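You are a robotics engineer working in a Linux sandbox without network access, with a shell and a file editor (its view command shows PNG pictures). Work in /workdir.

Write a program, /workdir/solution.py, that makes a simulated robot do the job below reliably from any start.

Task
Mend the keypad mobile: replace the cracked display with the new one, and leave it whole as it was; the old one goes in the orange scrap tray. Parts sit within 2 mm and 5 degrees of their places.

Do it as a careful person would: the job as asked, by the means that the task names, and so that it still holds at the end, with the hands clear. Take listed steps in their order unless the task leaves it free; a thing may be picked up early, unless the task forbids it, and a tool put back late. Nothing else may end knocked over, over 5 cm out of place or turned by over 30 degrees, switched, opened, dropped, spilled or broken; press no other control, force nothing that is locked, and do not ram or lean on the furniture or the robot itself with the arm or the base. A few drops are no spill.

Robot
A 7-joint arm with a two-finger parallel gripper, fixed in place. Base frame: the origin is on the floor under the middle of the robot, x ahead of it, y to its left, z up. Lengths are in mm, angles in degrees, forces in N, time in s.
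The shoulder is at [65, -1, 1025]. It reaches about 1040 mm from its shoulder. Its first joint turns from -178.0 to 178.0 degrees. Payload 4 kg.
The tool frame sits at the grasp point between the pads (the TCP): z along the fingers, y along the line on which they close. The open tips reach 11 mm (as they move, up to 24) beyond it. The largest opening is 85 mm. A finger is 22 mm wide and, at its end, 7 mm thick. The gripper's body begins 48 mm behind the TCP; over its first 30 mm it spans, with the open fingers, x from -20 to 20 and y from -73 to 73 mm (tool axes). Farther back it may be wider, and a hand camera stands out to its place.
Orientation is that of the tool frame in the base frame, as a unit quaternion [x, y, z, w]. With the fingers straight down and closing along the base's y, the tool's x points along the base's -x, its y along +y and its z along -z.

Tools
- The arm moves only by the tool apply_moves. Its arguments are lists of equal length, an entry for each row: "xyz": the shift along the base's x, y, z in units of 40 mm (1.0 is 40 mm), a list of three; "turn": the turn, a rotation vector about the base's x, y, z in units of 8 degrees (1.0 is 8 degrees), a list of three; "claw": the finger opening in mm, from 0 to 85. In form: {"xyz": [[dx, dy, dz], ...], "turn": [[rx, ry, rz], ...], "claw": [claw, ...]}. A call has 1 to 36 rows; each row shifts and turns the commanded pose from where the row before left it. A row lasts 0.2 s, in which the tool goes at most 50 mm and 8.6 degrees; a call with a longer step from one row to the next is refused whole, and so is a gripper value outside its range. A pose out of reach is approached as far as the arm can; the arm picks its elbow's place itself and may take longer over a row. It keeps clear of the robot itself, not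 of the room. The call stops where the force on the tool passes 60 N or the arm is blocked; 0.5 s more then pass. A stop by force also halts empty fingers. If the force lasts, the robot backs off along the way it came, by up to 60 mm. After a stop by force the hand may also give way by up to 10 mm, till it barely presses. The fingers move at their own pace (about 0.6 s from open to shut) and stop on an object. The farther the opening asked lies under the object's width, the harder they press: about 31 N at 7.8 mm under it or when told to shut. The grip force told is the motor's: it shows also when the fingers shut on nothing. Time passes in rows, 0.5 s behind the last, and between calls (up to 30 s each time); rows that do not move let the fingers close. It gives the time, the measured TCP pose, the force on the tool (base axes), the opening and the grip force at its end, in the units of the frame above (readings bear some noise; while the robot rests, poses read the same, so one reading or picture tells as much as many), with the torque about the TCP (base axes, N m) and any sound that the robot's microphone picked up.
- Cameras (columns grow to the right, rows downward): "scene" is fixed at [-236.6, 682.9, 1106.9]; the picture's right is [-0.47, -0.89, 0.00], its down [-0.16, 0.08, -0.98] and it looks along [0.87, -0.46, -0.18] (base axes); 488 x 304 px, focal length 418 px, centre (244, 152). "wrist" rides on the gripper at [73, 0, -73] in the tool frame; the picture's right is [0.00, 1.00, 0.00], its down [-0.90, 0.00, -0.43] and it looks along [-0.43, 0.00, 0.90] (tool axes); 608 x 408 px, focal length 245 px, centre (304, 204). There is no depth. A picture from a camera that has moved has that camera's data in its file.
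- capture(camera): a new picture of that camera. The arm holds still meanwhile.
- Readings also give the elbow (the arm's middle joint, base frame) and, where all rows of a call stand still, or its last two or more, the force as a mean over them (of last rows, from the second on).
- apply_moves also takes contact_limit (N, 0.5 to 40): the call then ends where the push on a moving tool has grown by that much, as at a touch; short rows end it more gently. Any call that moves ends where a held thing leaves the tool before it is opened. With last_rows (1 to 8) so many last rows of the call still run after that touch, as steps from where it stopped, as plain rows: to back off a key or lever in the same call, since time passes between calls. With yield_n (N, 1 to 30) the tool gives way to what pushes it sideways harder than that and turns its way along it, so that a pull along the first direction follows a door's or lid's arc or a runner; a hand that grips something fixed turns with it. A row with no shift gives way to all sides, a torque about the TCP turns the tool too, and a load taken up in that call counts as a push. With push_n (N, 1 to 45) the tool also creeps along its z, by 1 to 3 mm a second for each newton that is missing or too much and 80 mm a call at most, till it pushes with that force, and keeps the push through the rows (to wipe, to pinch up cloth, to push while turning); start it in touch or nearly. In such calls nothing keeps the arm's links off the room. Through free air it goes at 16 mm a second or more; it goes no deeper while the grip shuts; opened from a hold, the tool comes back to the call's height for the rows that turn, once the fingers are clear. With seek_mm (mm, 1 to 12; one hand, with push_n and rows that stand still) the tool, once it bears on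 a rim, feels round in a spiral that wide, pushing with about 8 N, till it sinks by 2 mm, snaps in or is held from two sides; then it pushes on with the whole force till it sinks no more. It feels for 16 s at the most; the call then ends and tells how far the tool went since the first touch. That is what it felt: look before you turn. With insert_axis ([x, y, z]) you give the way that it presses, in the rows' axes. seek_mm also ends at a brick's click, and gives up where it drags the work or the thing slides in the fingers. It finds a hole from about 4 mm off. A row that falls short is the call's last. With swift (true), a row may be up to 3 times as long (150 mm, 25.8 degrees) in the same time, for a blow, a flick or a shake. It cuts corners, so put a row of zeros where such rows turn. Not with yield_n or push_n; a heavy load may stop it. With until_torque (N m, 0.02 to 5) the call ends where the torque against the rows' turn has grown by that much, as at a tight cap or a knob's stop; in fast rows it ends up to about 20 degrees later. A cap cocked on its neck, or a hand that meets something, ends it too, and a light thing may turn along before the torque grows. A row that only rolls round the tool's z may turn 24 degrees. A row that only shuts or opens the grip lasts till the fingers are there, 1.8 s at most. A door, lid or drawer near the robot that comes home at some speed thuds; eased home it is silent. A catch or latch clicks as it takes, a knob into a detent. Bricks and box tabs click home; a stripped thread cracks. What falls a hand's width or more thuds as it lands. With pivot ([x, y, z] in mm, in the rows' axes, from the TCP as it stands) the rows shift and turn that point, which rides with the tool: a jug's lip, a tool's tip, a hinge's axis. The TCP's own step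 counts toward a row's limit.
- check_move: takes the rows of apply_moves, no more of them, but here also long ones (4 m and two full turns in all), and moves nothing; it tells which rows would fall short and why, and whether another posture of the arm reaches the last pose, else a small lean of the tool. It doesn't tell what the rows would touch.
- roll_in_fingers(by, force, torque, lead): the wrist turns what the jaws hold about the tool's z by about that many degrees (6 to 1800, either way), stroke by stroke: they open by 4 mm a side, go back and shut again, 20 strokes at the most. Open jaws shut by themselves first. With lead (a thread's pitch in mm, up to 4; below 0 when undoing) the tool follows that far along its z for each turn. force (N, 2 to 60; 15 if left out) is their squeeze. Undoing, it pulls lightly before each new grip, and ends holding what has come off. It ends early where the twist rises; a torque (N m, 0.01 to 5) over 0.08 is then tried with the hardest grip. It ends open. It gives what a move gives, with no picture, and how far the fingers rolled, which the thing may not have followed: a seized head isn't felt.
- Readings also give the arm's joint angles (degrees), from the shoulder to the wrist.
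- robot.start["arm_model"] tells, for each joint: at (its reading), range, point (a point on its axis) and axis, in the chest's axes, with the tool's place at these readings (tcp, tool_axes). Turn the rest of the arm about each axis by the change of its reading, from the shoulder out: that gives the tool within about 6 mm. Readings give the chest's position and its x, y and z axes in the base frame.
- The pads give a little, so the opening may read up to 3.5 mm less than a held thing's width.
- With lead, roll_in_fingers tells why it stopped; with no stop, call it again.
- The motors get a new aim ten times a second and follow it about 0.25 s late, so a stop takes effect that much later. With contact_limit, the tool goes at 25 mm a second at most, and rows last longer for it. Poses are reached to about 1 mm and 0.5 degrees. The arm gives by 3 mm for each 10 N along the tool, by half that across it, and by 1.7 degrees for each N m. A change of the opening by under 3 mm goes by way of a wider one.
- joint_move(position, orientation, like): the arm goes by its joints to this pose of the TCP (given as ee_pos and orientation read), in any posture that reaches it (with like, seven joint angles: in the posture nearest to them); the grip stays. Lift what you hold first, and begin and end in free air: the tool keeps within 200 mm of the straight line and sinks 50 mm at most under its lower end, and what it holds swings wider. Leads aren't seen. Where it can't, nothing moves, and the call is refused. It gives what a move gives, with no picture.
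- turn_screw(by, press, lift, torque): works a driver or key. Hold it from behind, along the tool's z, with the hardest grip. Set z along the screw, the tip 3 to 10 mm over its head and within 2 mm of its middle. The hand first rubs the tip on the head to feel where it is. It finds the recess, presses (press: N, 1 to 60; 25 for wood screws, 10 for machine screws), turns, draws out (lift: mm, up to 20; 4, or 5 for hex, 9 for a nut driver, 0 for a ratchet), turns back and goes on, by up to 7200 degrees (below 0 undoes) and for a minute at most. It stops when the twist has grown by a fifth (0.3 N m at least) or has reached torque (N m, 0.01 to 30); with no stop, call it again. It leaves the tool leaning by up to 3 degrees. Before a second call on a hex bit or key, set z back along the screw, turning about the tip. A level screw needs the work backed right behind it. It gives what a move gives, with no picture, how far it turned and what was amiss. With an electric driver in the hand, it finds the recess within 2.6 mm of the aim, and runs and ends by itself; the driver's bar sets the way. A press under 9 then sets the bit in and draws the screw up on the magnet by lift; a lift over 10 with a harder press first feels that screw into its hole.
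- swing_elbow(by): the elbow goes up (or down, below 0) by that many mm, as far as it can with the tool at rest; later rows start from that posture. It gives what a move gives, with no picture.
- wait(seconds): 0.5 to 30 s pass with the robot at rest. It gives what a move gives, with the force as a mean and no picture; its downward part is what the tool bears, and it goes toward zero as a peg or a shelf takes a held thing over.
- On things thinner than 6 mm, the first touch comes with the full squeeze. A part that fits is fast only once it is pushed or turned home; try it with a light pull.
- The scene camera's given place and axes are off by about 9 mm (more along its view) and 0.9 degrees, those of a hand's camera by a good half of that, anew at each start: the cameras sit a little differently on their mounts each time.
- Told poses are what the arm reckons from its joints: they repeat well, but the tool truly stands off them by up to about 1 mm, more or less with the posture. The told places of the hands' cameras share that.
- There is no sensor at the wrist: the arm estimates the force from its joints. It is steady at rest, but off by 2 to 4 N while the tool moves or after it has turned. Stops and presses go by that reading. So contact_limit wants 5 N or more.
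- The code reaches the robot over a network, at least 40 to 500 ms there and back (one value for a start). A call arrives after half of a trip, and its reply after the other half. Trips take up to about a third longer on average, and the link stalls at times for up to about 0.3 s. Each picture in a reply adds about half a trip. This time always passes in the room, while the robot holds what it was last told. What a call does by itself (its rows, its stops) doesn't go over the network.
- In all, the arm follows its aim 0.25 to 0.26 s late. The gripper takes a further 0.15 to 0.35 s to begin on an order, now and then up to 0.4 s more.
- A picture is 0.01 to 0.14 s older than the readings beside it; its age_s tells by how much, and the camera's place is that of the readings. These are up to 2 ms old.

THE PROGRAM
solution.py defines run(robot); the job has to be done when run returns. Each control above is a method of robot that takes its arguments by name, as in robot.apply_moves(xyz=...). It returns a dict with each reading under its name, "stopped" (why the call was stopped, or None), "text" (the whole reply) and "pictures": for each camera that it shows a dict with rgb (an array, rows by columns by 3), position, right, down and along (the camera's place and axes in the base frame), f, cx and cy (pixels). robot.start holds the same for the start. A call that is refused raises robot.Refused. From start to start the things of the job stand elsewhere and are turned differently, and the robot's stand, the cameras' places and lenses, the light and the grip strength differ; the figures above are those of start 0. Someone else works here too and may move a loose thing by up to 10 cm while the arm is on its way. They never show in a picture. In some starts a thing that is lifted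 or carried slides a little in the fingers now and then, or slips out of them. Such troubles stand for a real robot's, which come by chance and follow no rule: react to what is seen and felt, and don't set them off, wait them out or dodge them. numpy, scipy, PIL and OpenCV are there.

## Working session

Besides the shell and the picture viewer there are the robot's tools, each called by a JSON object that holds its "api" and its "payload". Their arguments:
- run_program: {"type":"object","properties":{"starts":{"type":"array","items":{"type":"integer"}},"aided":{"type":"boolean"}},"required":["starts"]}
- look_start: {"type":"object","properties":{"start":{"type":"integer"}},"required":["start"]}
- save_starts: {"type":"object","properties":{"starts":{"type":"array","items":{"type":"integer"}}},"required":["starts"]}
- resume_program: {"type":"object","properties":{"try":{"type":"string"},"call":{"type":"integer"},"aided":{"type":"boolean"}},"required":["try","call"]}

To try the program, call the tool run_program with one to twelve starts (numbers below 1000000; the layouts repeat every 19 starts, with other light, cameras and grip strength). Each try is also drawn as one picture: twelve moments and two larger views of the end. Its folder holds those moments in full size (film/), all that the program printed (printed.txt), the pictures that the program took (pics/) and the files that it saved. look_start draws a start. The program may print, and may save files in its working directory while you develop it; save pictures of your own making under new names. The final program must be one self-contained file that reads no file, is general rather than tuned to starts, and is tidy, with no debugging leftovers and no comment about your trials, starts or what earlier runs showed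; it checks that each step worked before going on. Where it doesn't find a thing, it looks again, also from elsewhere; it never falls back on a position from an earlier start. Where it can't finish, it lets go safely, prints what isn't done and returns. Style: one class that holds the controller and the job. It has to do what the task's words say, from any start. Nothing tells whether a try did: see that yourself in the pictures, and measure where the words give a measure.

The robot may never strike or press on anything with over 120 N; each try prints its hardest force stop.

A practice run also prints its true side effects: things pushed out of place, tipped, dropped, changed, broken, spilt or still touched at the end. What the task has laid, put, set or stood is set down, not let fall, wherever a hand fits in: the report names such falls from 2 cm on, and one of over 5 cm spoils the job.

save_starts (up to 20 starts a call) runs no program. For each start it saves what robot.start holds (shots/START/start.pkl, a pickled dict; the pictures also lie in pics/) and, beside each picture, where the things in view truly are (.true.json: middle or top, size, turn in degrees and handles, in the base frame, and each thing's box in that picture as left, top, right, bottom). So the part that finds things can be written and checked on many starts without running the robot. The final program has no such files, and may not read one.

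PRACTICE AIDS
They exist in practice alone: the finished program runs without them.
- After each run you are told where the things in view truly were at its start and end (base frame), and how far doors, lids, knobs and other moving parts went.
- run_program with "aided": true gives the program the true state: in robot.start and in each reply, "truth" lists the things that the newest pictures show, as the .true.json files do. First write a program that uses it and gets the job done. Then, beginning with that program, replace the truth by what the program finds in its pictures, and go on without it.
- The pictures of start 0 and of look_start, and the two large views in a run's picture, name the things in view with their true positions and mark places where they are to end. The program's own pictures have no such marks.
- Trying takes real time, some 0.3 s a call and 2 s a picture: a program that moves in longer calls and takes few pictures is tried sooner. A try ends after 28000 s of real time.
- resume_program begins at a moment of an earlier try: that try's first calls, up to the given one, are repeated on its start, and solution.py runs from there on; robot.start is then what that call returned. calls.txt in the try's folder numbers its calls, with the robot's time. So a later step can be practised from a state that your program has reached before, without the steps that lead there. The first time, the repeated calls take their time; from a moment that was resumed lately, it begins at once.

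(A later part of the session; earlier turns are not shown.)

View /workdir/v/scenes.png

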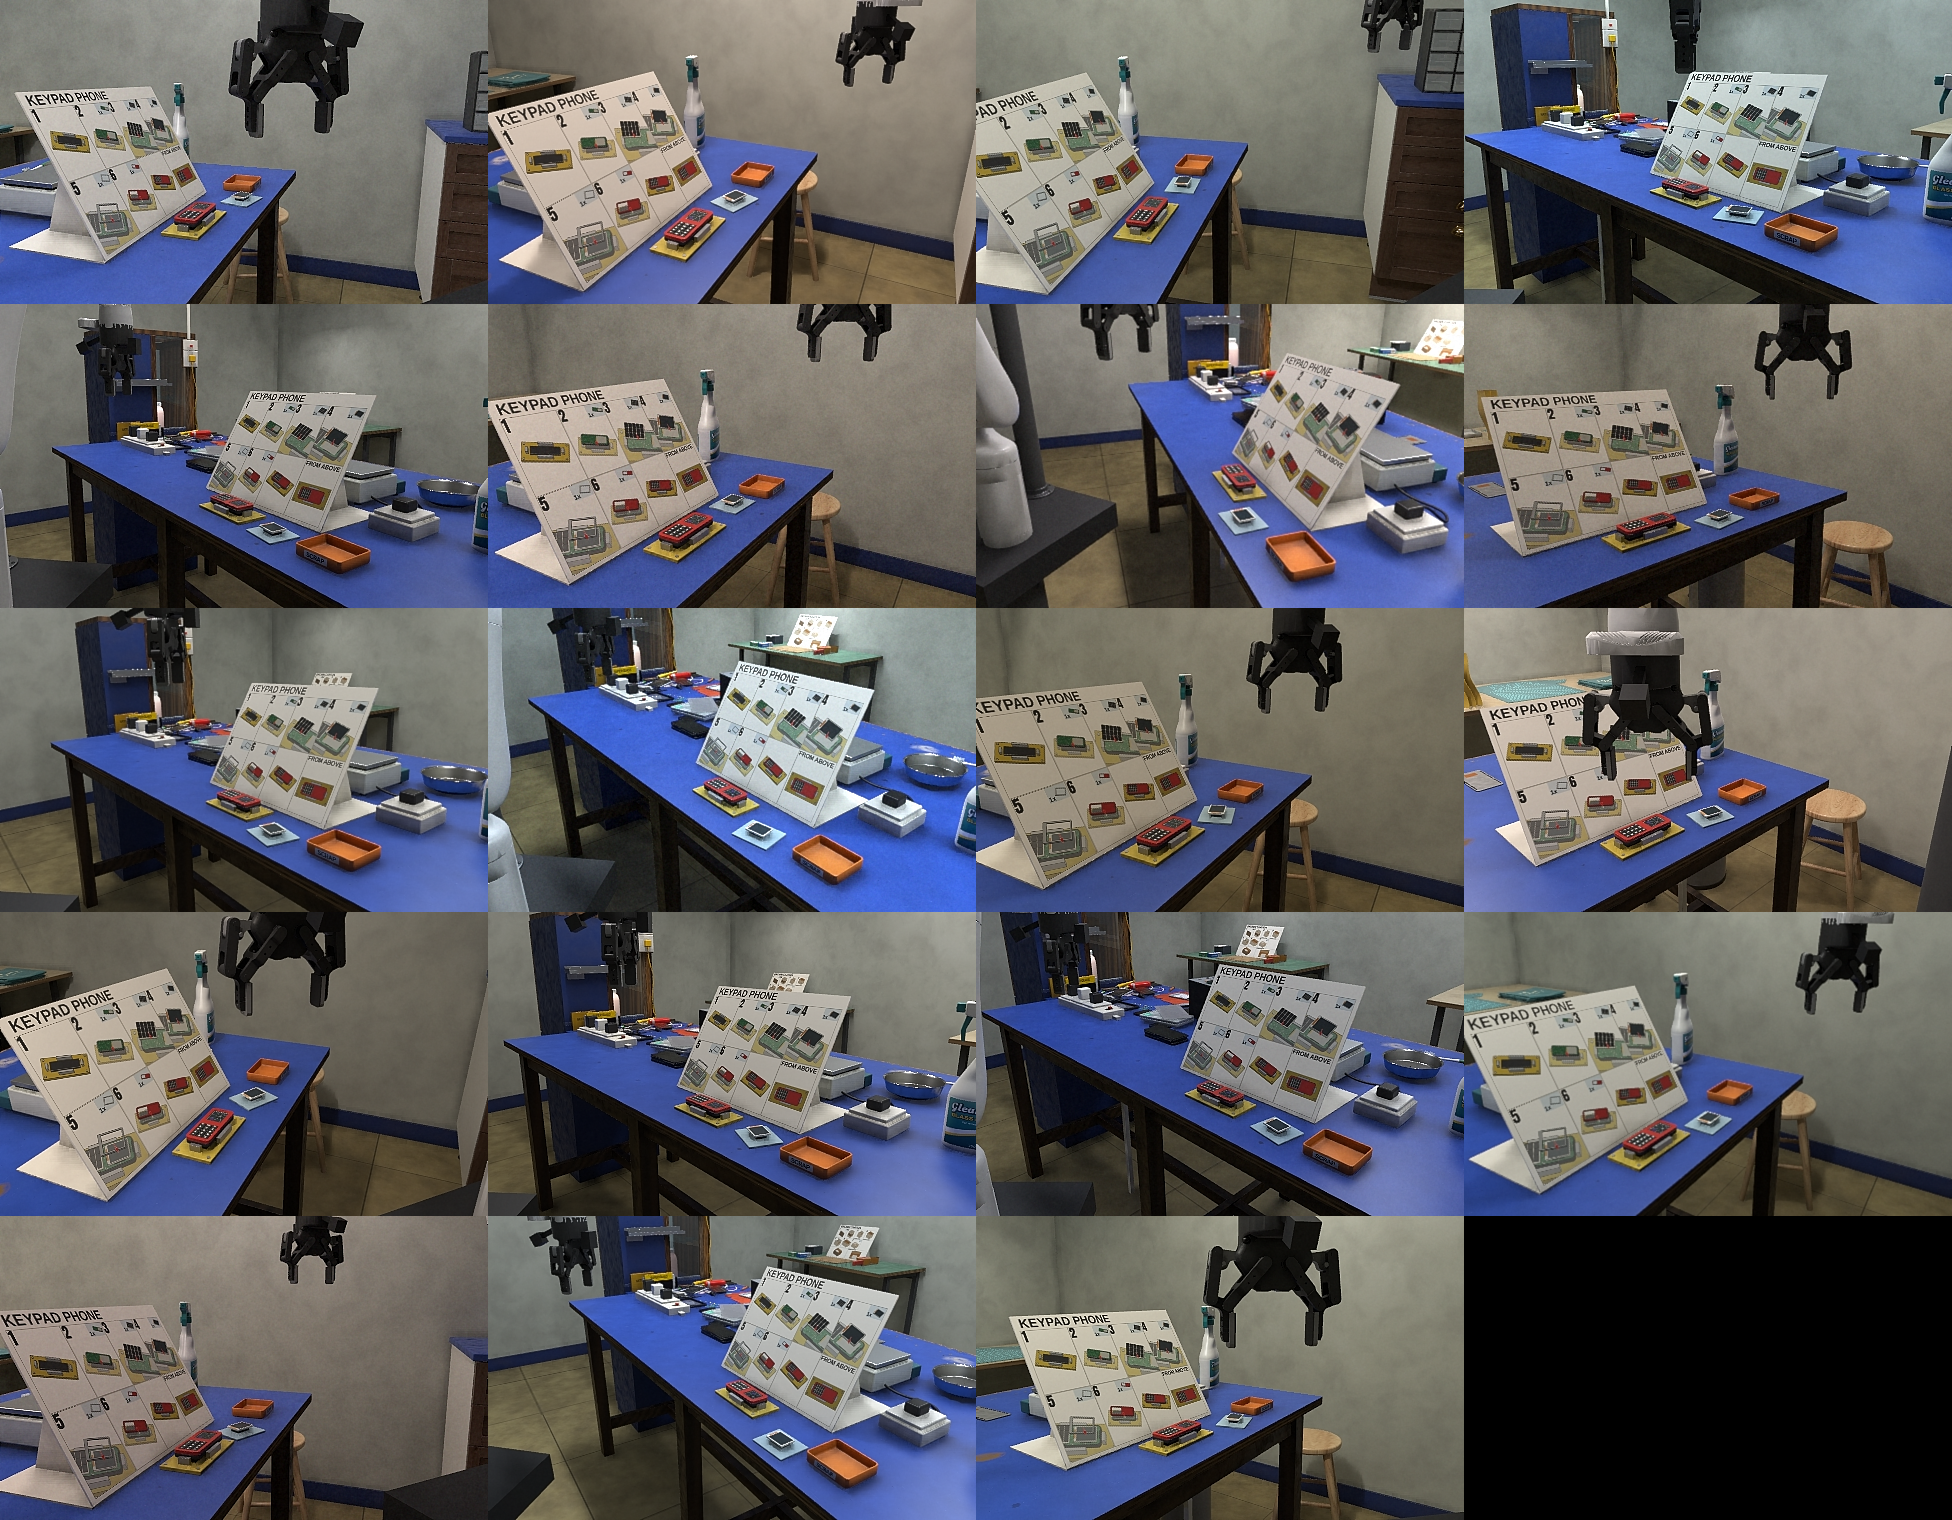

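View /workdir/v/wrists.png

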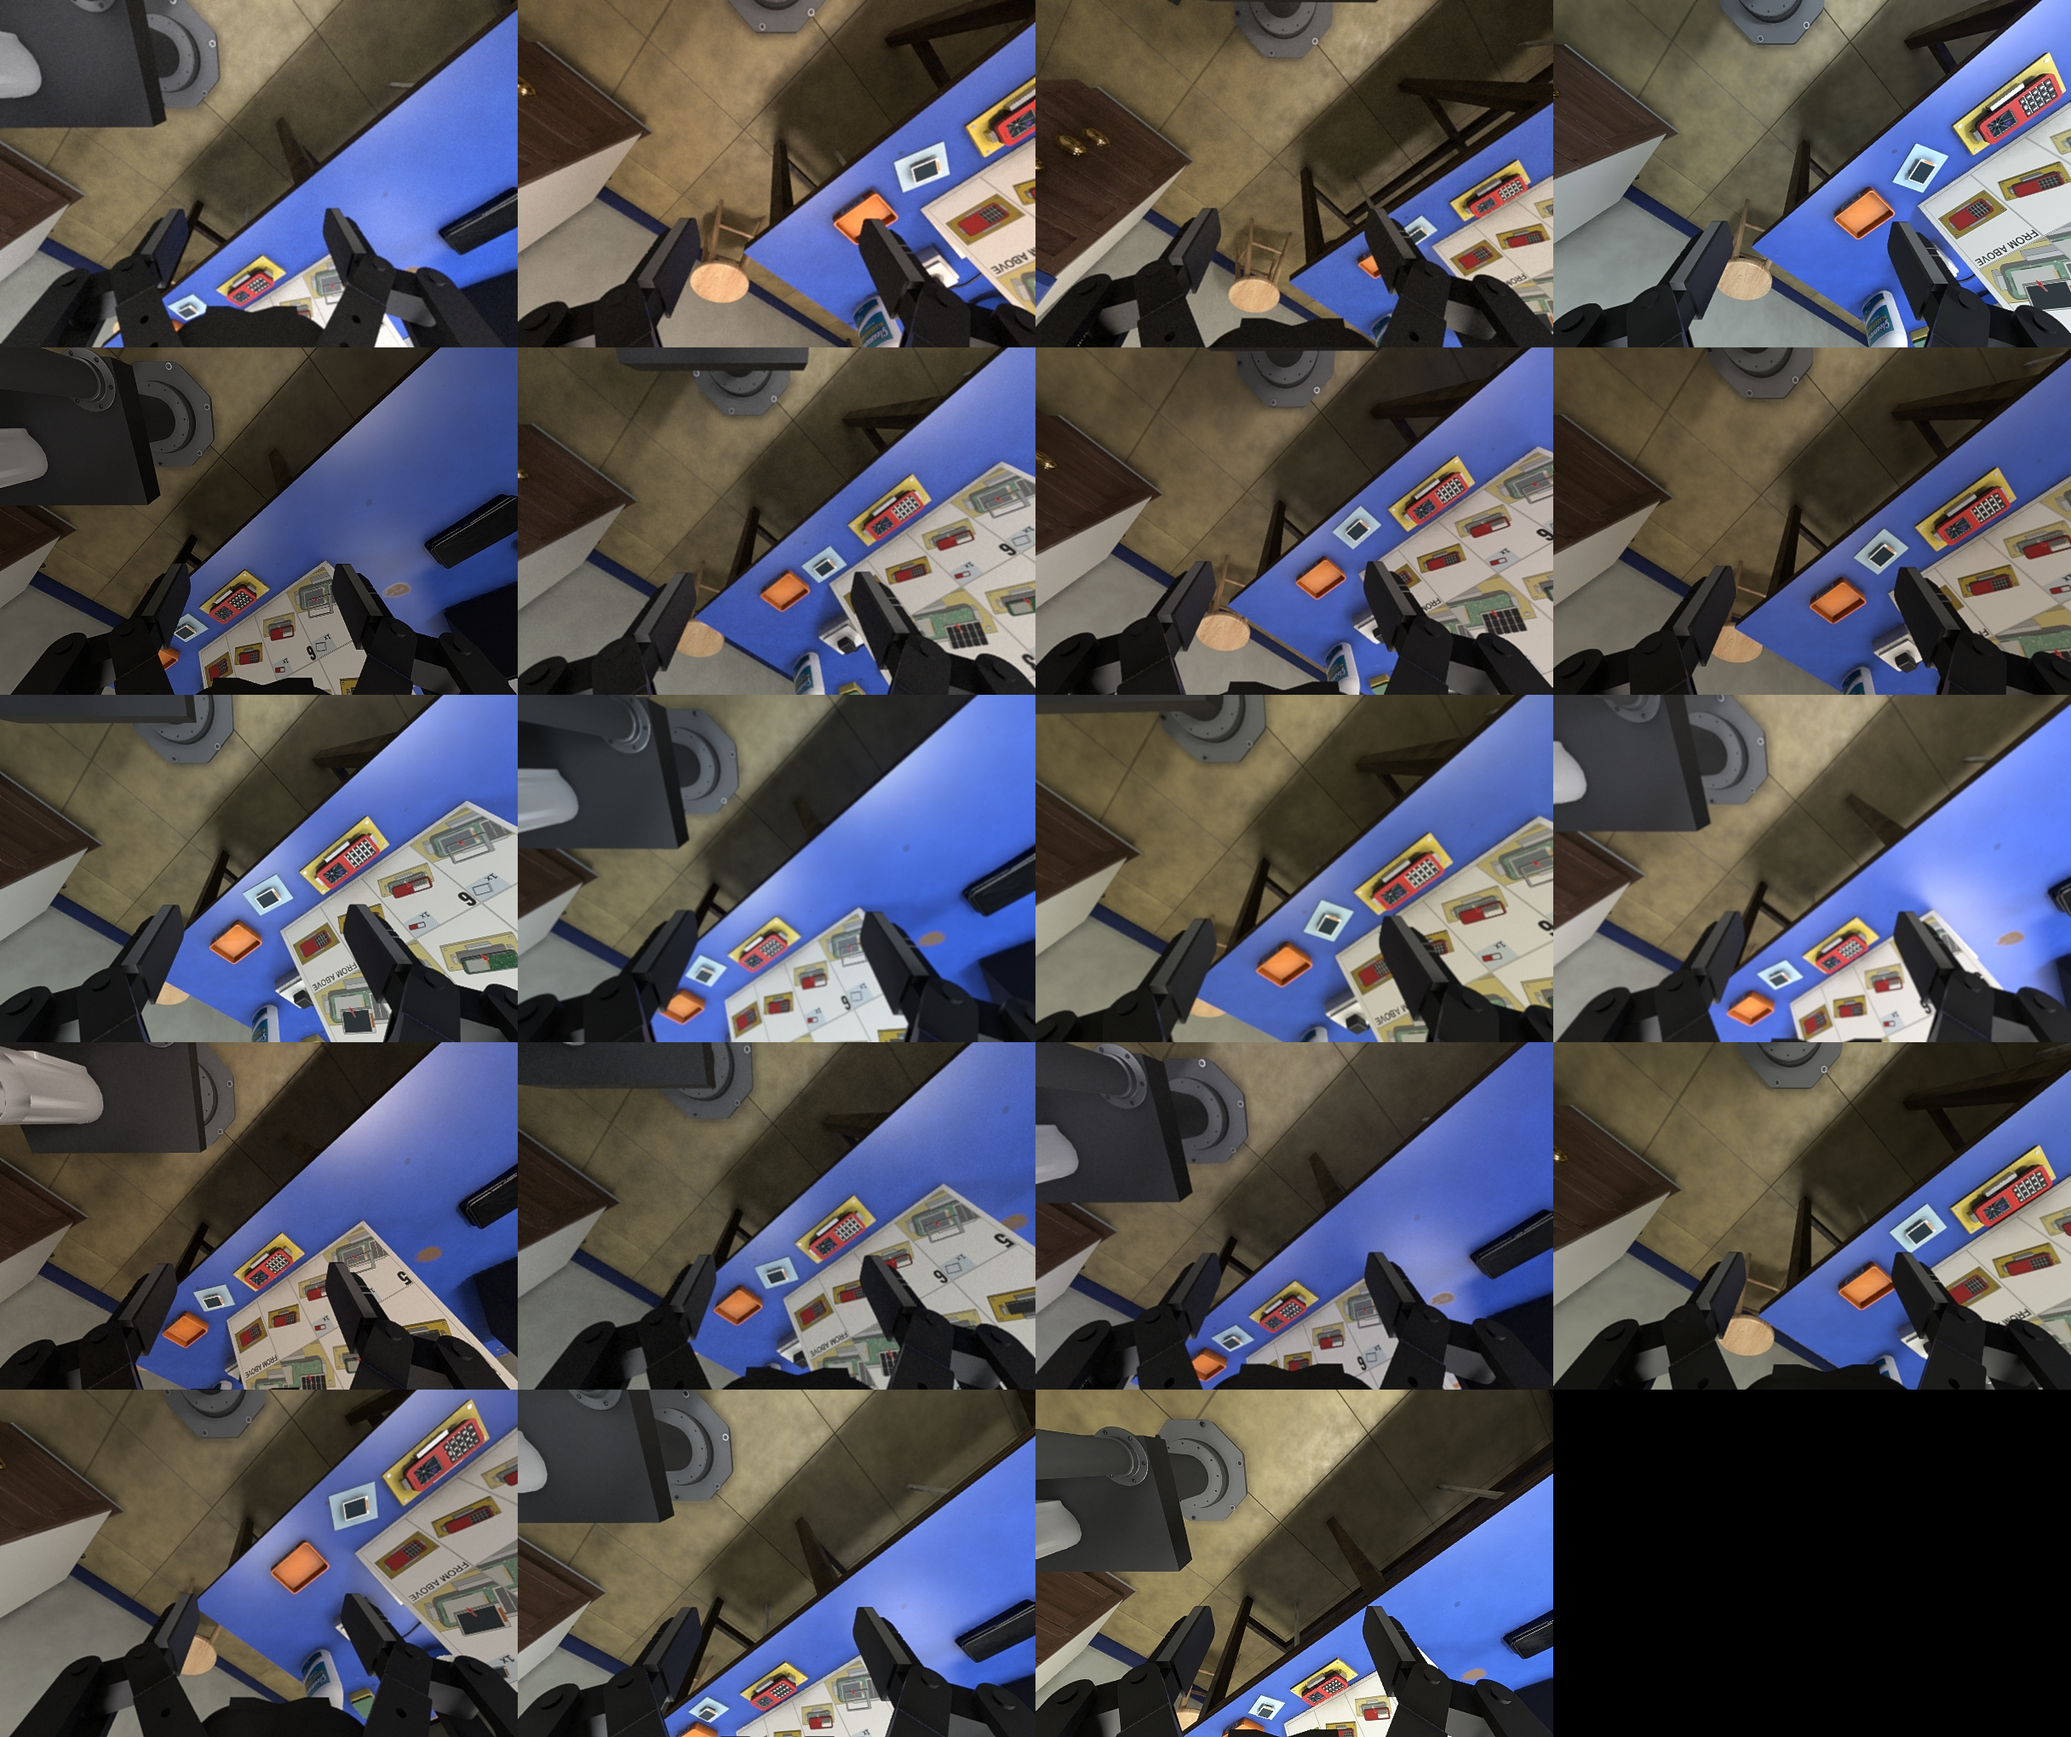

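```bash
mkdir -p /workdir/dev && cd /workdir && cat > dev/base.py <<'EOF'
import numpy as np, cv2, pickle, time
from scipy.spatial.transform import Rotation as Rot

def Rz(a): return Rot.from_euler('z', a, degrees=True).as_matrix()
def down(yaw, pitch=0.0, roll=0.0):
    """tool x points along base yaw; pitch about tool y"""
    R = Rz(yaw) @ np.diag([1., -1., -1.])
    return R @ Rot.from_euler('y', pitch, degrees=True).as_matrix() @ Rot.from_euler('x', roll, degrees=True).as_matrix()

class B:
    def __init__(s, robot):
        s.r = robot; s.last = robot.start
        s.p = np.array(s.last['ee_pos'], float); s.R = Rot.from_quat(s.last['orientation']).as_matrix()
        s.claw = min(85., s.last['width']); s.n = 0; s.truth = {}
        s.note(s.last)
    def note(s, o):
        s.last = o
        for t in o.get('truth', []) or []:
            s.truth[t['name']] = t
        return o
    def show(s, tag):
        o = s.last
        print(tag, '| t', o.get('clock'), 'pos', o['ee_pos'], 'cmd', np.round(s.p, 1), 'F', o['wrist_force'], 'T', o['wrist_torque'], 'w', o['width'], 'ff', o['finger_force'], 'stop', o['stopped'],
              [l for l in o['text'].split('\n') if l.split(':')[0] not in ('clock','ee_pos','orientation','wrist_force','wrist_torque','width','finger_force','joint angles','elbow','chest position','chest axes')])
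    def rows(s, p, R, step, astep=8.0):
        d = np.array(p, float) - s.p; rv = Rot.from_matrix(R @ s.R.T).as_rotvec(degrees=True)
        n = max(1, int(np.ceil(np.linalg.norm(d) / step)), int(np.ceil(np.linalg.norm(rv) / astep)))
        return n, d, rv
    def go(s, p=None, R=None, claw=None, step=40., hold=0, **kw):
        p = s.p if p is None else np.array(p, float); R = s.R if R is None else R
        if claw is not None: s.claw = claw
        n, d, rv = s.rows(p, R, step)
        X = [list(d / n / 40)] * n + [[0, 0, 0]] * hold; T = [list(rv / n / 8)] * n + [[0, 0, 0]] * hold
        while X:
            o = s.note(s.r.apply_moves(xyz=X[:36], turn=T[:36], claw=[float(s.claw)] * len(X[:36]), **kw))
            X = X[36:]; T = T[36:]
            if o['stopped']: break
        if o['stopped'] or 'push_n' in kw or 'yield_n' in kw:
            s.p = np.array(o['ee_pos'], float); s.R = Rot.from_quat(o['orientation']).as_matrix()
        else:
            s.p = p; s.R = R
        return o
    def snap(s, tag, cam='wrist'):
        o = s.r.capture(camera=cam)
        for t in o.get('truth', []) or []: s.truth[t['name']] = t
        pic = dict(o['pictures'][cam]); pic['ee_pos'] = s.last['ee_pos']; pic['orientation'] = s.last['orientation']; pic['width'] = s.last['width']; pic['truth'] = o.get('truth')
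        pickle.dump(pic, open(f'p_{s.n:02d}_{tag}.pkl', 'wb')); s.n += 1
        return pic
EOF
cat > dev/e1.py <<'EOF'
def run(robot):
    b = B(robot)
    print(robot.start.get('truth'))
    tr = robot.start['truth']
    c = np.array(b.truth['keypad phone']['centre']); c[2] = 800
    u = np.array([1, -1, 0]) / 2**.5; v = np.array([1, 1, 0]) / 2**.5; z = np.array([0, 0, 1.])
    w = robot.start['pictures']['wrist']
    cp = b.R.T @ (w['position'] - b.p); ca = b.R.T @ w['along']
    print(cp, ca)
    def look(t, R, d, tag):
        p = t - d * (R @ ca) - R @ cp
        o = b.go(p, R); b.show(tag); print(o['joint angles'], list(o['pictures']))
        b.snap(tag)
    o = b.go(c - 40 * v + 220 * z, down(225)); print(o['text']); print(o.keys())
    b.snap('over')
    up = v * 0.452 + z * 0.892
    foot = c + 62 * v
    for du, dh in [(-150, 210), (-50, 210), (50, 210), (150, 210), (150, 90), (50, 90), (-50, 90), (-150, 90)]:
        look(foot + du * u + dh * up, down(225, -35), 150, 'leaf')
    b.go(c - 60 * v + 130 * z, down(225))
    look(c + 28 * z, down(225, 20), 135, 'top')
    look(c + 28 * z - 10*v, down(225, 0), 130, 'obl')
    n = np.array(b.truth['new display']['centre'])
    b.go(b.p + 30 * z)
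    look(n, down(225, 20), 135, 'new')
    look(n, down(225, 0), 130, 'new')
    b.go(b.p + 60 * z)
    for k, t in b.truth.items(): print(t)
EOF
cat dev/base.py dev/e1.py > solution.py
```

```text
(no output)
```

{"api": "run_program", "payload": {"starts": [18], "aided": true}}

```text
start 18: the program ran to its end; ended at 34 s after 29 calls; force stops 0; side effects: none; picture: runs/003_start18/film.png
truly, at the start (base frame, mm): new display middle [540.0, 389.0, 815.0], turned -28.0 degrees; keypad phone middle [435.0, 534.0, 821.0], turned -45.0 degrees; black keypad middle [416.0, 553.0, 827.0], turned -45.0 degrees; red front cover middle [435.0, 534.0, 827.0], turned -45.0 degrees; cracked display middle [453.0, 515.0, 826.0], turned -45.0 degrees
truly, at the end (base frame, mm): new display middle [540.0, 389.0, 815.0], turned -28.0 degrees; keypad phone middle [435.0, 534.0, 821.0], turned -45.0 degrees; black keypad middle [416.0, 553.0, 827.0], turned -45.0 degrees; steel screen frame middle [453.0, 515.0, 827.0], turned -45.0 degrees; red front cover middle [435.0, 534.0, 827.0], turned -45.0 degrees; cracked display middle [453.0, 515.0, 826.0], turned -45.0 degrees; scrap top [643.0, 318.0, 804.0], turned -45.0 degrees; display rest middle [540.0, 389.0, 806.0], turned -28.0 degrees; orange scrap tray middle [643.0, 318.0, 811.0], turned -45.0 degrees; keypad phone leaflet middle [535.0, 653.0, 933.0], turned -46.0 degrees; warmer plug middle [792.0, 481.0, 844.0], turned 135.0 degrees; warmer cord middle [824.0, 582.0, 817.0]; glass cleaner trigger middle [907.0, 404.0, 1025.0], turned to -0.0 degrees (shut 0.0, open 20.0); glass cleaner middle [940.0, 389.0, 935.0], turned -25.0 degrees; screen warmer middle [714.0, 771.0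, 839.0], turned 135.0 degrees
truly, parts that move: glass cleaner trigger turns from 0 (shut) to 20 (open) degrees: -0 at the start, -0 to -0 on the way, -0 at the end
9.2] []
{'name': 'new display', 'centre': [540.0, 389.0, 815.0], 'size': [44.0, 34.0, 3.0], 'yaw': -28.0, 'tilt': 0, 'foot_top_z': [813.0, 816.0]}
{'name': 'keypad phone', 'centre': [435.0, 534.0, 821.0], 'size': [112.0, 47.0, 9.0], 'yaw': -45.0, 'tilt': 0, 'foot_top_z': [816.0, 825.0]}
{'name': 'black keypad', 'centre': [416.0, 553.0, 827.0], 'size': [46.0, 37.0, 6.0], 'yaw': -45.0, 'tilt': 0, 'foot_top_z': [824.0, 831.0]}
{'name': 'red front cover', 'centre': [435.0, 534.0, 827.0], 'size': [112.0, 47.0, 6.0], 'yaw': -45.0, 'tilt': 0, 'foot_top_z': [824.0, 830.0]}
{'name': 'cracked display', 'centre': [453.0, 515.0, 826.0], 'size': [44.0, 34.0, 3.0], 'yaw': -45.0, 'tilt': 0, 'foot_top_z': [824.0, 827.0]}
{'name': 'keypad phone leaflet', 'centre': [535.0, 653.0, 933.0], 'size': [420.0, 193.0, 265.0], 'yaw': -46.0, 'tilt': 0, 'foot_top_z': [800.0, 1065.0]}
{'name': 'display rest', 'centre': [540.0, 389.0, 806.0], 'size': [84.0, 70.0, 13.0], 'yaw': -28.0, 'tilt': 0, 'foot_top_z': [800.0, 813.0]}
{'name': 'orange scrap tray', 'centre': [643.0, 318.0, 811.0], 'size': [100.0, 80.0, 22.0], 'yaw': -45.0, 'tilt': 0, 'foot_top_z': [800.0, 822.0]}
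{'name': 'screen warmer', 'centre': [714.0, 771.0, 839.0], 'size': [220.0, 190.0, 78.0], 'yaw': 135.0, 'tilt': 0, 'foot_top_z': [800.0, 878.0]}
{'name': 'scrap', 'top': [643.0, 318.0, 804.0], 'size': [94.0, 74.0], 'yaw': -45.0}
{'name': 'warmer plug', 'centre': [792.0, 481.0, 844.0], 'size': [36.0, 40.0, 43.0], 'yaw': 135.0, 'tilt': 0, 'foot_top_z': [822.0, 865.0]}
{'name': 'scrap screen', 'centre': [262.0, 996.0, 820.0], 'size': [72.0, 150.0, 3.0], 'yaw': -136.0, 'tilt': 0, 'foot_top_z': [819.0, 822.0]}
{'name': 'scrap phone', 'centre': [262.0, 996.0, 812.0], 'size': [72.0, 150.0, 8.0], 'yaw': -138.0, 'tilt': 0, 'foot_top_z': [808.0, 816.0]}
{'name': 'glass cleaner trigger', 'centre': [907.0, 404.0, 1025.0], 'handles': [[901.0, 407.0, 1020.0]], 'moves': 'turns', 'axis': [-0.42, -0.91, 0.0], 'pivot': [911.0, 403.0, 1048.0], 'now': -0.0, 'shut_open': [0.0, 20.0]}
{'name': 'glass cleaner', 'centre': [940.0, 389.0, 935.0], 'size': [111.0, 58.0, 270.0], 'yaw': -25.0, 'tilt': 0, 'foot_top_z': [800.0, 1070.0]}
{'name': 'warmer cord', 'centre': [824.0, 582.0, 817.0], 'corners': [[805.0, 494.0, 853.0], [856.0, 548.0, 811.0], [831.0, 622.0, 803.0], [755.0, 659.0, 820.0]], 'top_z': 854.0}
{'name': 'steel screen frame', 'centre': [453.0, 515.0, 827.0], 'size': [47.0, 37.0, 3.0], 'yaw': -45.0, 'tilt': 0, 'foot_top_z': [825.0, 828.0]}
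```

```bash
cd /workdir/runs/003_start18 && ls . pics film && cat printed.txt | cut -c1-400 && cat calls.txt | head -40
cat > /workdir/dev/mont.py <<'EOF'
import sys,pickle,cv2,numpy as np
# mont.py out cols scale [crop x0,y0,x1,y1 or -] files
out,cols,sc,crop=sys.argv[1],int(sys.argv[2]),float(sys.argv[3]),sys.argv[4]
I=[]
for f in sys.argv[5:]:
    im=pickle.load(open(f,'rb'))['rgb'][:,:,::-1] if f.endswith('pkl') else cv2.imread(f)
    if crop!='-':
        x0,y0,x1,y1=map(int,crop.split(',')); im=im[y0:y1,x0:x1]
    im=cv2.resize(np.ascontiguousarray(im),None,fx=sc,fy=sc,interpolation=cv2.INTER_CUBIC if sc>1 else cv2.INTER_AREA)
    cv2.putText(im,'/'.join(f.split('/')[-2:])[-40:],(3,12),0,0.4,(0,255,255),1)
    I.append(im)
h=max(i.shape[0] for i in I);w=max(i.shape[1] for i in I)
I=[np.pad(i,((0,h-i.shape[0]),(0,w-i.shape[1]),(0,0))) for i in I]
while len(I)%cols: I.append(I[0]*0)
cv2.imwrite(out,np.vstack([np.hstack(I[i:i+cols]) for i in range(0,len(I),cols)]))
EOF
python3 /workdir/dev/mont.py /workdir/v/a.png 3 1 - p_0[0-8]*.pkl; python3 /workdir/dev/mont.py /workdir/v/b.png 2 3 154,104,454,304 p_09* p_1*.pkl
```

```text
.:
calls.txt
film
film.png
p_00_over.pkl
p_01_leaf.pkl
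p_02_leaf.pkl
p_03_leaf.pkl
p_04_leaf.pkl
p_05_leaf.pkl
p_06_leaf.pkl
p_07_leaf.pkl
p_08_leaf.pkl
p_09_top.pkl
p_10_obl.pkl
p_11_new.pkl
p_12_new.pkl
pics
printed.txt
solution.py

film:
00_0s.png
01_5s.png
02_5s.png
03_11s.png
04_11s.png
05_16s.png
06_16s.png
07_23s.png
08_23s.png
09_29s.png
10_29s.png
11_34s.png

pics:
000_scene.json
000_scene.png
000_wrist.json
000_wrist.png
002_wrist.json
002_wrist.png
005_wrist.json
005_wrist.png
007_wrist.json
007_wrist.png
009_wrist.json
009_wrist.png
012_wrist.json
012_wrist.png
014_wrist.json
014_wrist.png
016_wrist.json
016_wrist.png
019_wrist.json
019_wrist.png
021_wrist.json
021_wrist.png
025_wrist.json
025_wrist.png
027_wrist.json
027_wrist.png
031_wrist.json
031_wrist.png
033_wrist.json
033_wrist.png
[{'name': 'new display', 'centre': [540.0, 389.0, 815.0], 'size': [44.0, 34.0, 3.0], 'yaw': -28.0, 'tilt': 0, 'foot_top_z': [813.0, 816.0]}, {'name': 'keypad phone', 'centre': [435.0, 534.0, 821.0], 'size': [112.0, 47.0, 9.0], 'yaw': -45.0, 'tilt': 0, 'foot_top_z': [816.0, 825.0]}, {'name': 'black keypad', 'centre': [416.0, 553.0, 827.0], 'size': [46.0, 37.0, 6.0], 'yaw': -45.0, 'tilt': 0, 'foot_t
[ 77.06285731  -0.58991563 -81.94722706] [-4.30803689e-01  6.53861238e-04  9.02542450e-01]
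clock: 2.6
ee_pos: [407.1, 505.5, 1019.1]
orientation: [-0.385, 0.923, 0.0, -0.001]
wrist_force: [0.6, 0.4, 0.1]
wrist_torque: [-0.12, 0.04, 0.02]
width: 85.1
finger_force: 0.0
joint angles: [54.2, 45.5, -3.1, 43.0, 2.1, 91.6, 168.9]
elbow: [240.0, 240.1, 1320.2]
joints allow a turn about the tool's z of: [360.0, -10.0]
chest position: [-0.2, -0.0, 1024.8]
chest axes: [[1.0, 0.0, 0.0], [0.0, 1.0, 0.0], [0.0, 0.0, 1.0]]
dict_keys(['stopped', 'text', 'clock', 'ee_pos', 'orientation', 'wrist_force', 'wrist_torque', 'width', 'finger_force', 'joint angles', 'elbow', "joints allow a turn about the tool's z of", 'chest position', 'chest axes', 'truth', 'pictures'])
leaf | t 5.1 pos [425.0, 736.8, 1037.5] cmd [ 425.1  736.9 1038.2] F [2.0, 0.4, -0.8] T [-0.01, 0.09, 0.29] w 85.1 ff 0.2 stop None ["joints allow a turn about the tool's z of: [340.0, -20.0]"]
[69.7, 54.7, 4.6, 31.0, 10.5, 62.4, 154.6] []
leaf | t 7.5 pos [495.7, 666.0, 1035.9] cmd [ 495.8  666.2 1038.2] F [1.5, -0.7, -0.2] T [0.22, 0.01, -0.04] w 85.1 ff 0.0 stop None ["joints allow a turn about the tool's z of: [360.0, -20.0]"]
[60.6, 47.4, 1.3, 46.1, 9.6, 52.9, 161.4] []
leaf | t 9.3 pos [566.5, 595.5, 1037.7] cmd [ 566.5  595.5 1038.2] F [1.1, 0.4, -0.2] T [-0.05, -0.14, -0.03] w 85.1 ff 0.0 stop None ["joints allow a turn about the tool's z of: [360.0, -20.0]"]
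[50.4, 44.1, -1.0, 52.5, 5.5, 48.7, 171.6] []
leaf | t 11.2 pos [637.7, 525.0, 1037.2] cmd [ 637.2  524.8 1038.2] F [1.4, 0.0, -1.2] T [0.08, -0.23, 0.02] w 85.1 ff 0.1 stop None ["joints allow a turn about the tool's z of: [360.0, -10.0]"]
[32.8, 45.6, -21.3, 52.4, 18.7, 49.4, 173.7] []
leaf | t 13.6 pos [599.7, 486.6, 930.4] cmd [598.9 486.4 931.2] F [2.1, -0.1, 0.9] T [0.07, 0.23, 0.01] w 85.1 ff 0.1 stop None ["joints allow a turn about the tool's z of: [360.0, -30.0]"]
[28.1, 43.8, -23.6, 78.1, 30.3, 27.8, 161.4] []
leaf | t 16.0 pos [529.0, 555.8, 930.1] cmd [528.1 557.1 931.2] F [-0.1, 0.5, -1.7] T [0.2, -0.17, -0.08] w 85.1 ff 0.2 stop None ["joints allow a turn about the tool's z of: [360.0, -40.0]"]
[41.8, 42.9, -17.4, 78.0, 33.1, 28.7, 149.0] []
leaf | t 18.4 pos [459.3, 627.4, 931.1] cmd [457.4 627.8 931.2] F [2.1, -0.5, -1.0] T [0.34, 0.0, 0.2] w 85.1 ff 0.1 stop None ["joints allow a turn about the tool's z of: [360.0, -50.0]"]
[54.4, 44.9, -13.3, 72.7, 35.3, 33.4, 139.1] []
leaf | t 20.2 pos [387.5, 698.2, 930.4] cmd [386.7 698.6 931.2] F [1.4, -0.5, -0.3] T [0.23, -0.04, 0.16] w 85.1 ff 0.2 stop None ["joints allow a turn about the tool's z of: [360.0, -50.0]"]
[66.1, 49.3, -9.7, 63.1, 34.7, 40.4, 133.2] []
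top | t 25.5 pos [433.4, 532.5, 883.9] cmd [456.9 556.6 859. ] F [-0.5, 0.0, 1.9] T [0.14, -0.07, 0.2] w 85.1 ff 0.1 stop None ['out of reach, approached as far as the arm can: row 2 (row 2: joint 4 at its end (1 is at the shoulder); short by 4.0 mm and 1.0 degrees)', "joints allow a turn about the tool's z of: [340.0, 0.0]"]
[53.2, 75.5, -20.1, 5.2, 17.4, 111.8, 169.3] []
obl | t 27.7 pos [419.3, 517.6, 887.9] cmd [442.5 542.2 863.4] F [-0.6, -1.3, 0.3] T [0.23, -0.13, -0.04] w 85.1 ff 0.0 stop None ["joints allow a turn about the tool's z of: [360.0, -30.0]"]
[42.9, 48.9, -27.6, 66.7, 25.6, 62.5, 153.4] []
new | t 30.8 pos [538.8, 387.5, 871.1] cmd [561.9 411.6 846. ] F [-1.7, 0.5, 0.7] T [-0.02, -0.34, -0.02] w 85.1 ff 0.0 stop None ["joints allow a turn about the tool's z of: [360.0, 0.0]"]
[31.4, 65.3, -32.1, 35.6, 28.0, 96.4, 175.4] []
new | t 32.5 pos [531.1, 380.3, 875.6] cmd [554.5 404.2 850.4] F [-0.2, 0.1, 1.1] T [-0.01, -0.08, 0.2] w 85.1 ff 0.0 stop None ["joints allow a turn about the tool's z of: [360.0, -20.0]"]
[15.7, 52.3, -47.4, 73.6, 41.1, 63.2, 159.2] []
{'name': 'new display', 'centre': [540.0, 389.0, 815.0], 'size': [44.0, 34.0, 3.0], 'yaw': -28.0, 'tilt': 0, 'foot_top_z': [813.0, 816.0]}
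{'name': 'keypad phone', 'centre': [435.0, 534.0, 821.0], 'size': [112.0, 47.0, 9.0], 'yaw': -45.0, 'tilt': 0, 'foot_top_z': [816.0, 825.0]}
{'name': 'black keypad', 'centre': [416.0, 553.0, 827.0], 'size': [46.0, 37.0, 6.0], 'yaw': -45.0, 'tilt': 0, 'foot_top_z': [824.0, 831.0]}
{'name': 'red front cover', 'centre': [435.0, 534.0, 827.0], 'size': [112.0, 47.0, 6.0], 'yaw': -45.0, 'tilt': 0, 'foot_top_z': [824.0, 830.0]}
{'name': 'cracked display', 'centre': [453.0, 515.0, 826.0], 'size': [44.0, 34.0, 3.0], 'yaw': -45.0, 'tilt': 0, 'foot_top_z': [824.0, 827.0]}
{'name': 'keypad phone leaflet', 'centre': [535.0, 653.0, 933.0], 'size': [420.0, 193.0, 265.0], 'yaw': -46.0, 'tilt': 0, 'foot_top_z': [800.0, 1065.0]}
{'name': 'display rest', 'centre': [540.0, 389.0, 806.0], 'size': [84.0, 70.0, 13.0], 'yaw': -28.0, 'tilt': 0, 'foot_top_z': [800.0, 813.0]}
{'name': 'orange scrap tray', 'centre': [643.0, 318.0, 811.0], 'size': [100.0, 80.0, 22.0], 'yaw': -45.0, 'tilt': 0, 'foot_top_z': [800.0, 822.0]}
{'name': 'screen warmer', 'centre': [714.0, 771.0, 839.0], 'size': [220.0, 190.0, 78.0], 'yaw': 135.0, 'tilt': 0, 'foot_top_z': [800.0, 878.0]}
{'name': 'scrap', 'top': [643.0, 318.0, 804.0], 'size': [94.0, 74.0], 'yaw': -45.0}
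{'name': 'warmer plug', 'centre': [792.0, 481.0, 844.0], 'size': [36.0, 40.0, 43.0], 'yaw': 135.0, 'tilt': 0, 'foot_top_z': [822.0, 865.0]}
{'name': 'scrap screen', 'centre': [262.0, 996.0, 820.0], 'size': [72.0, 150.0, 3.0], 'yaw': -136.0, 'tilt': 0, 'foot_top_z': [819.0, 822.0]}
{'name': 'scrap phone', 'centre': [262.0, 996.0, 812.0], 'size': [72.0, 150.0, 8.0], 'yaw': -138.0, 'tilt': 0, 'foot_top_z': [808.0, 816.0]}
{'name': 'glass cleaner trigger', 'centre': [907.0, 404.0, 1025.0], 'handles': [[901.0, 407.0, 1020.0]], 'moves': 'turns', 'axis': [-0.42, -0.91, 0.0], 'pivot': [911.0, 403.0, 1048.0], 'now': -0.0, 'shut_open': [0.0, 20.0]}
{'name': 'glass cleaner', 'centre': [940.0, 389.0, 935.0], 'size': [111.0, 58.0, 270.0], 'yaw': -25.0, 'tilt': 0, 'foot_top_z': [800.0, 1070.0]}
{'name': 'warmer cord', 'centre': [824.0, 582.0, 817.0], 'corners': [[805.0, 494.0, 853.0], [856.0, 548.0, 811.0], [831.0, 622.0, 803.0], [755.0, 659.0, 820.0]], 'top_z': 854.0}
{'name': 'steel screen frame', 'centre': [453.0, 515.0, 827.0], 'size': [47.0, 37.0, 3.0], 'yaw': -45.0, 'tilt': 0, 'foot_top_z': [825.0, 828.0]}
1 2.6 s apply_moves
2 2.9 s capture
3 5.1 s apply_moves
4 5.4 s capture
5 7.5 s apply_moves
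6 7.8 s capture
7 9.3 s apply_moves
8 9.6 s capture
9 11.2 s apply_moves
10 11.4 s capture
11 13.6 s apply_moves
12 13.8 s capture
13 16.0 s apply_moves
14 16.3 s capture
15 18.4 s apply_moves
16 18.7 s capture
17 20.2 s apply_moves
18 20.5 s capture
19 23.2 s apply_moves
20 25.5 s apply_moves
21 25.7 s capture
22 27.7 s apply_moves
23 27.9 s capture
24 29.0 s apply_moves
25 30.8 s apply_moves
26 31.0 s capture
27 32.5 s apply_moves
28 32.7 s capture
29 34.0 s apply_moves
```

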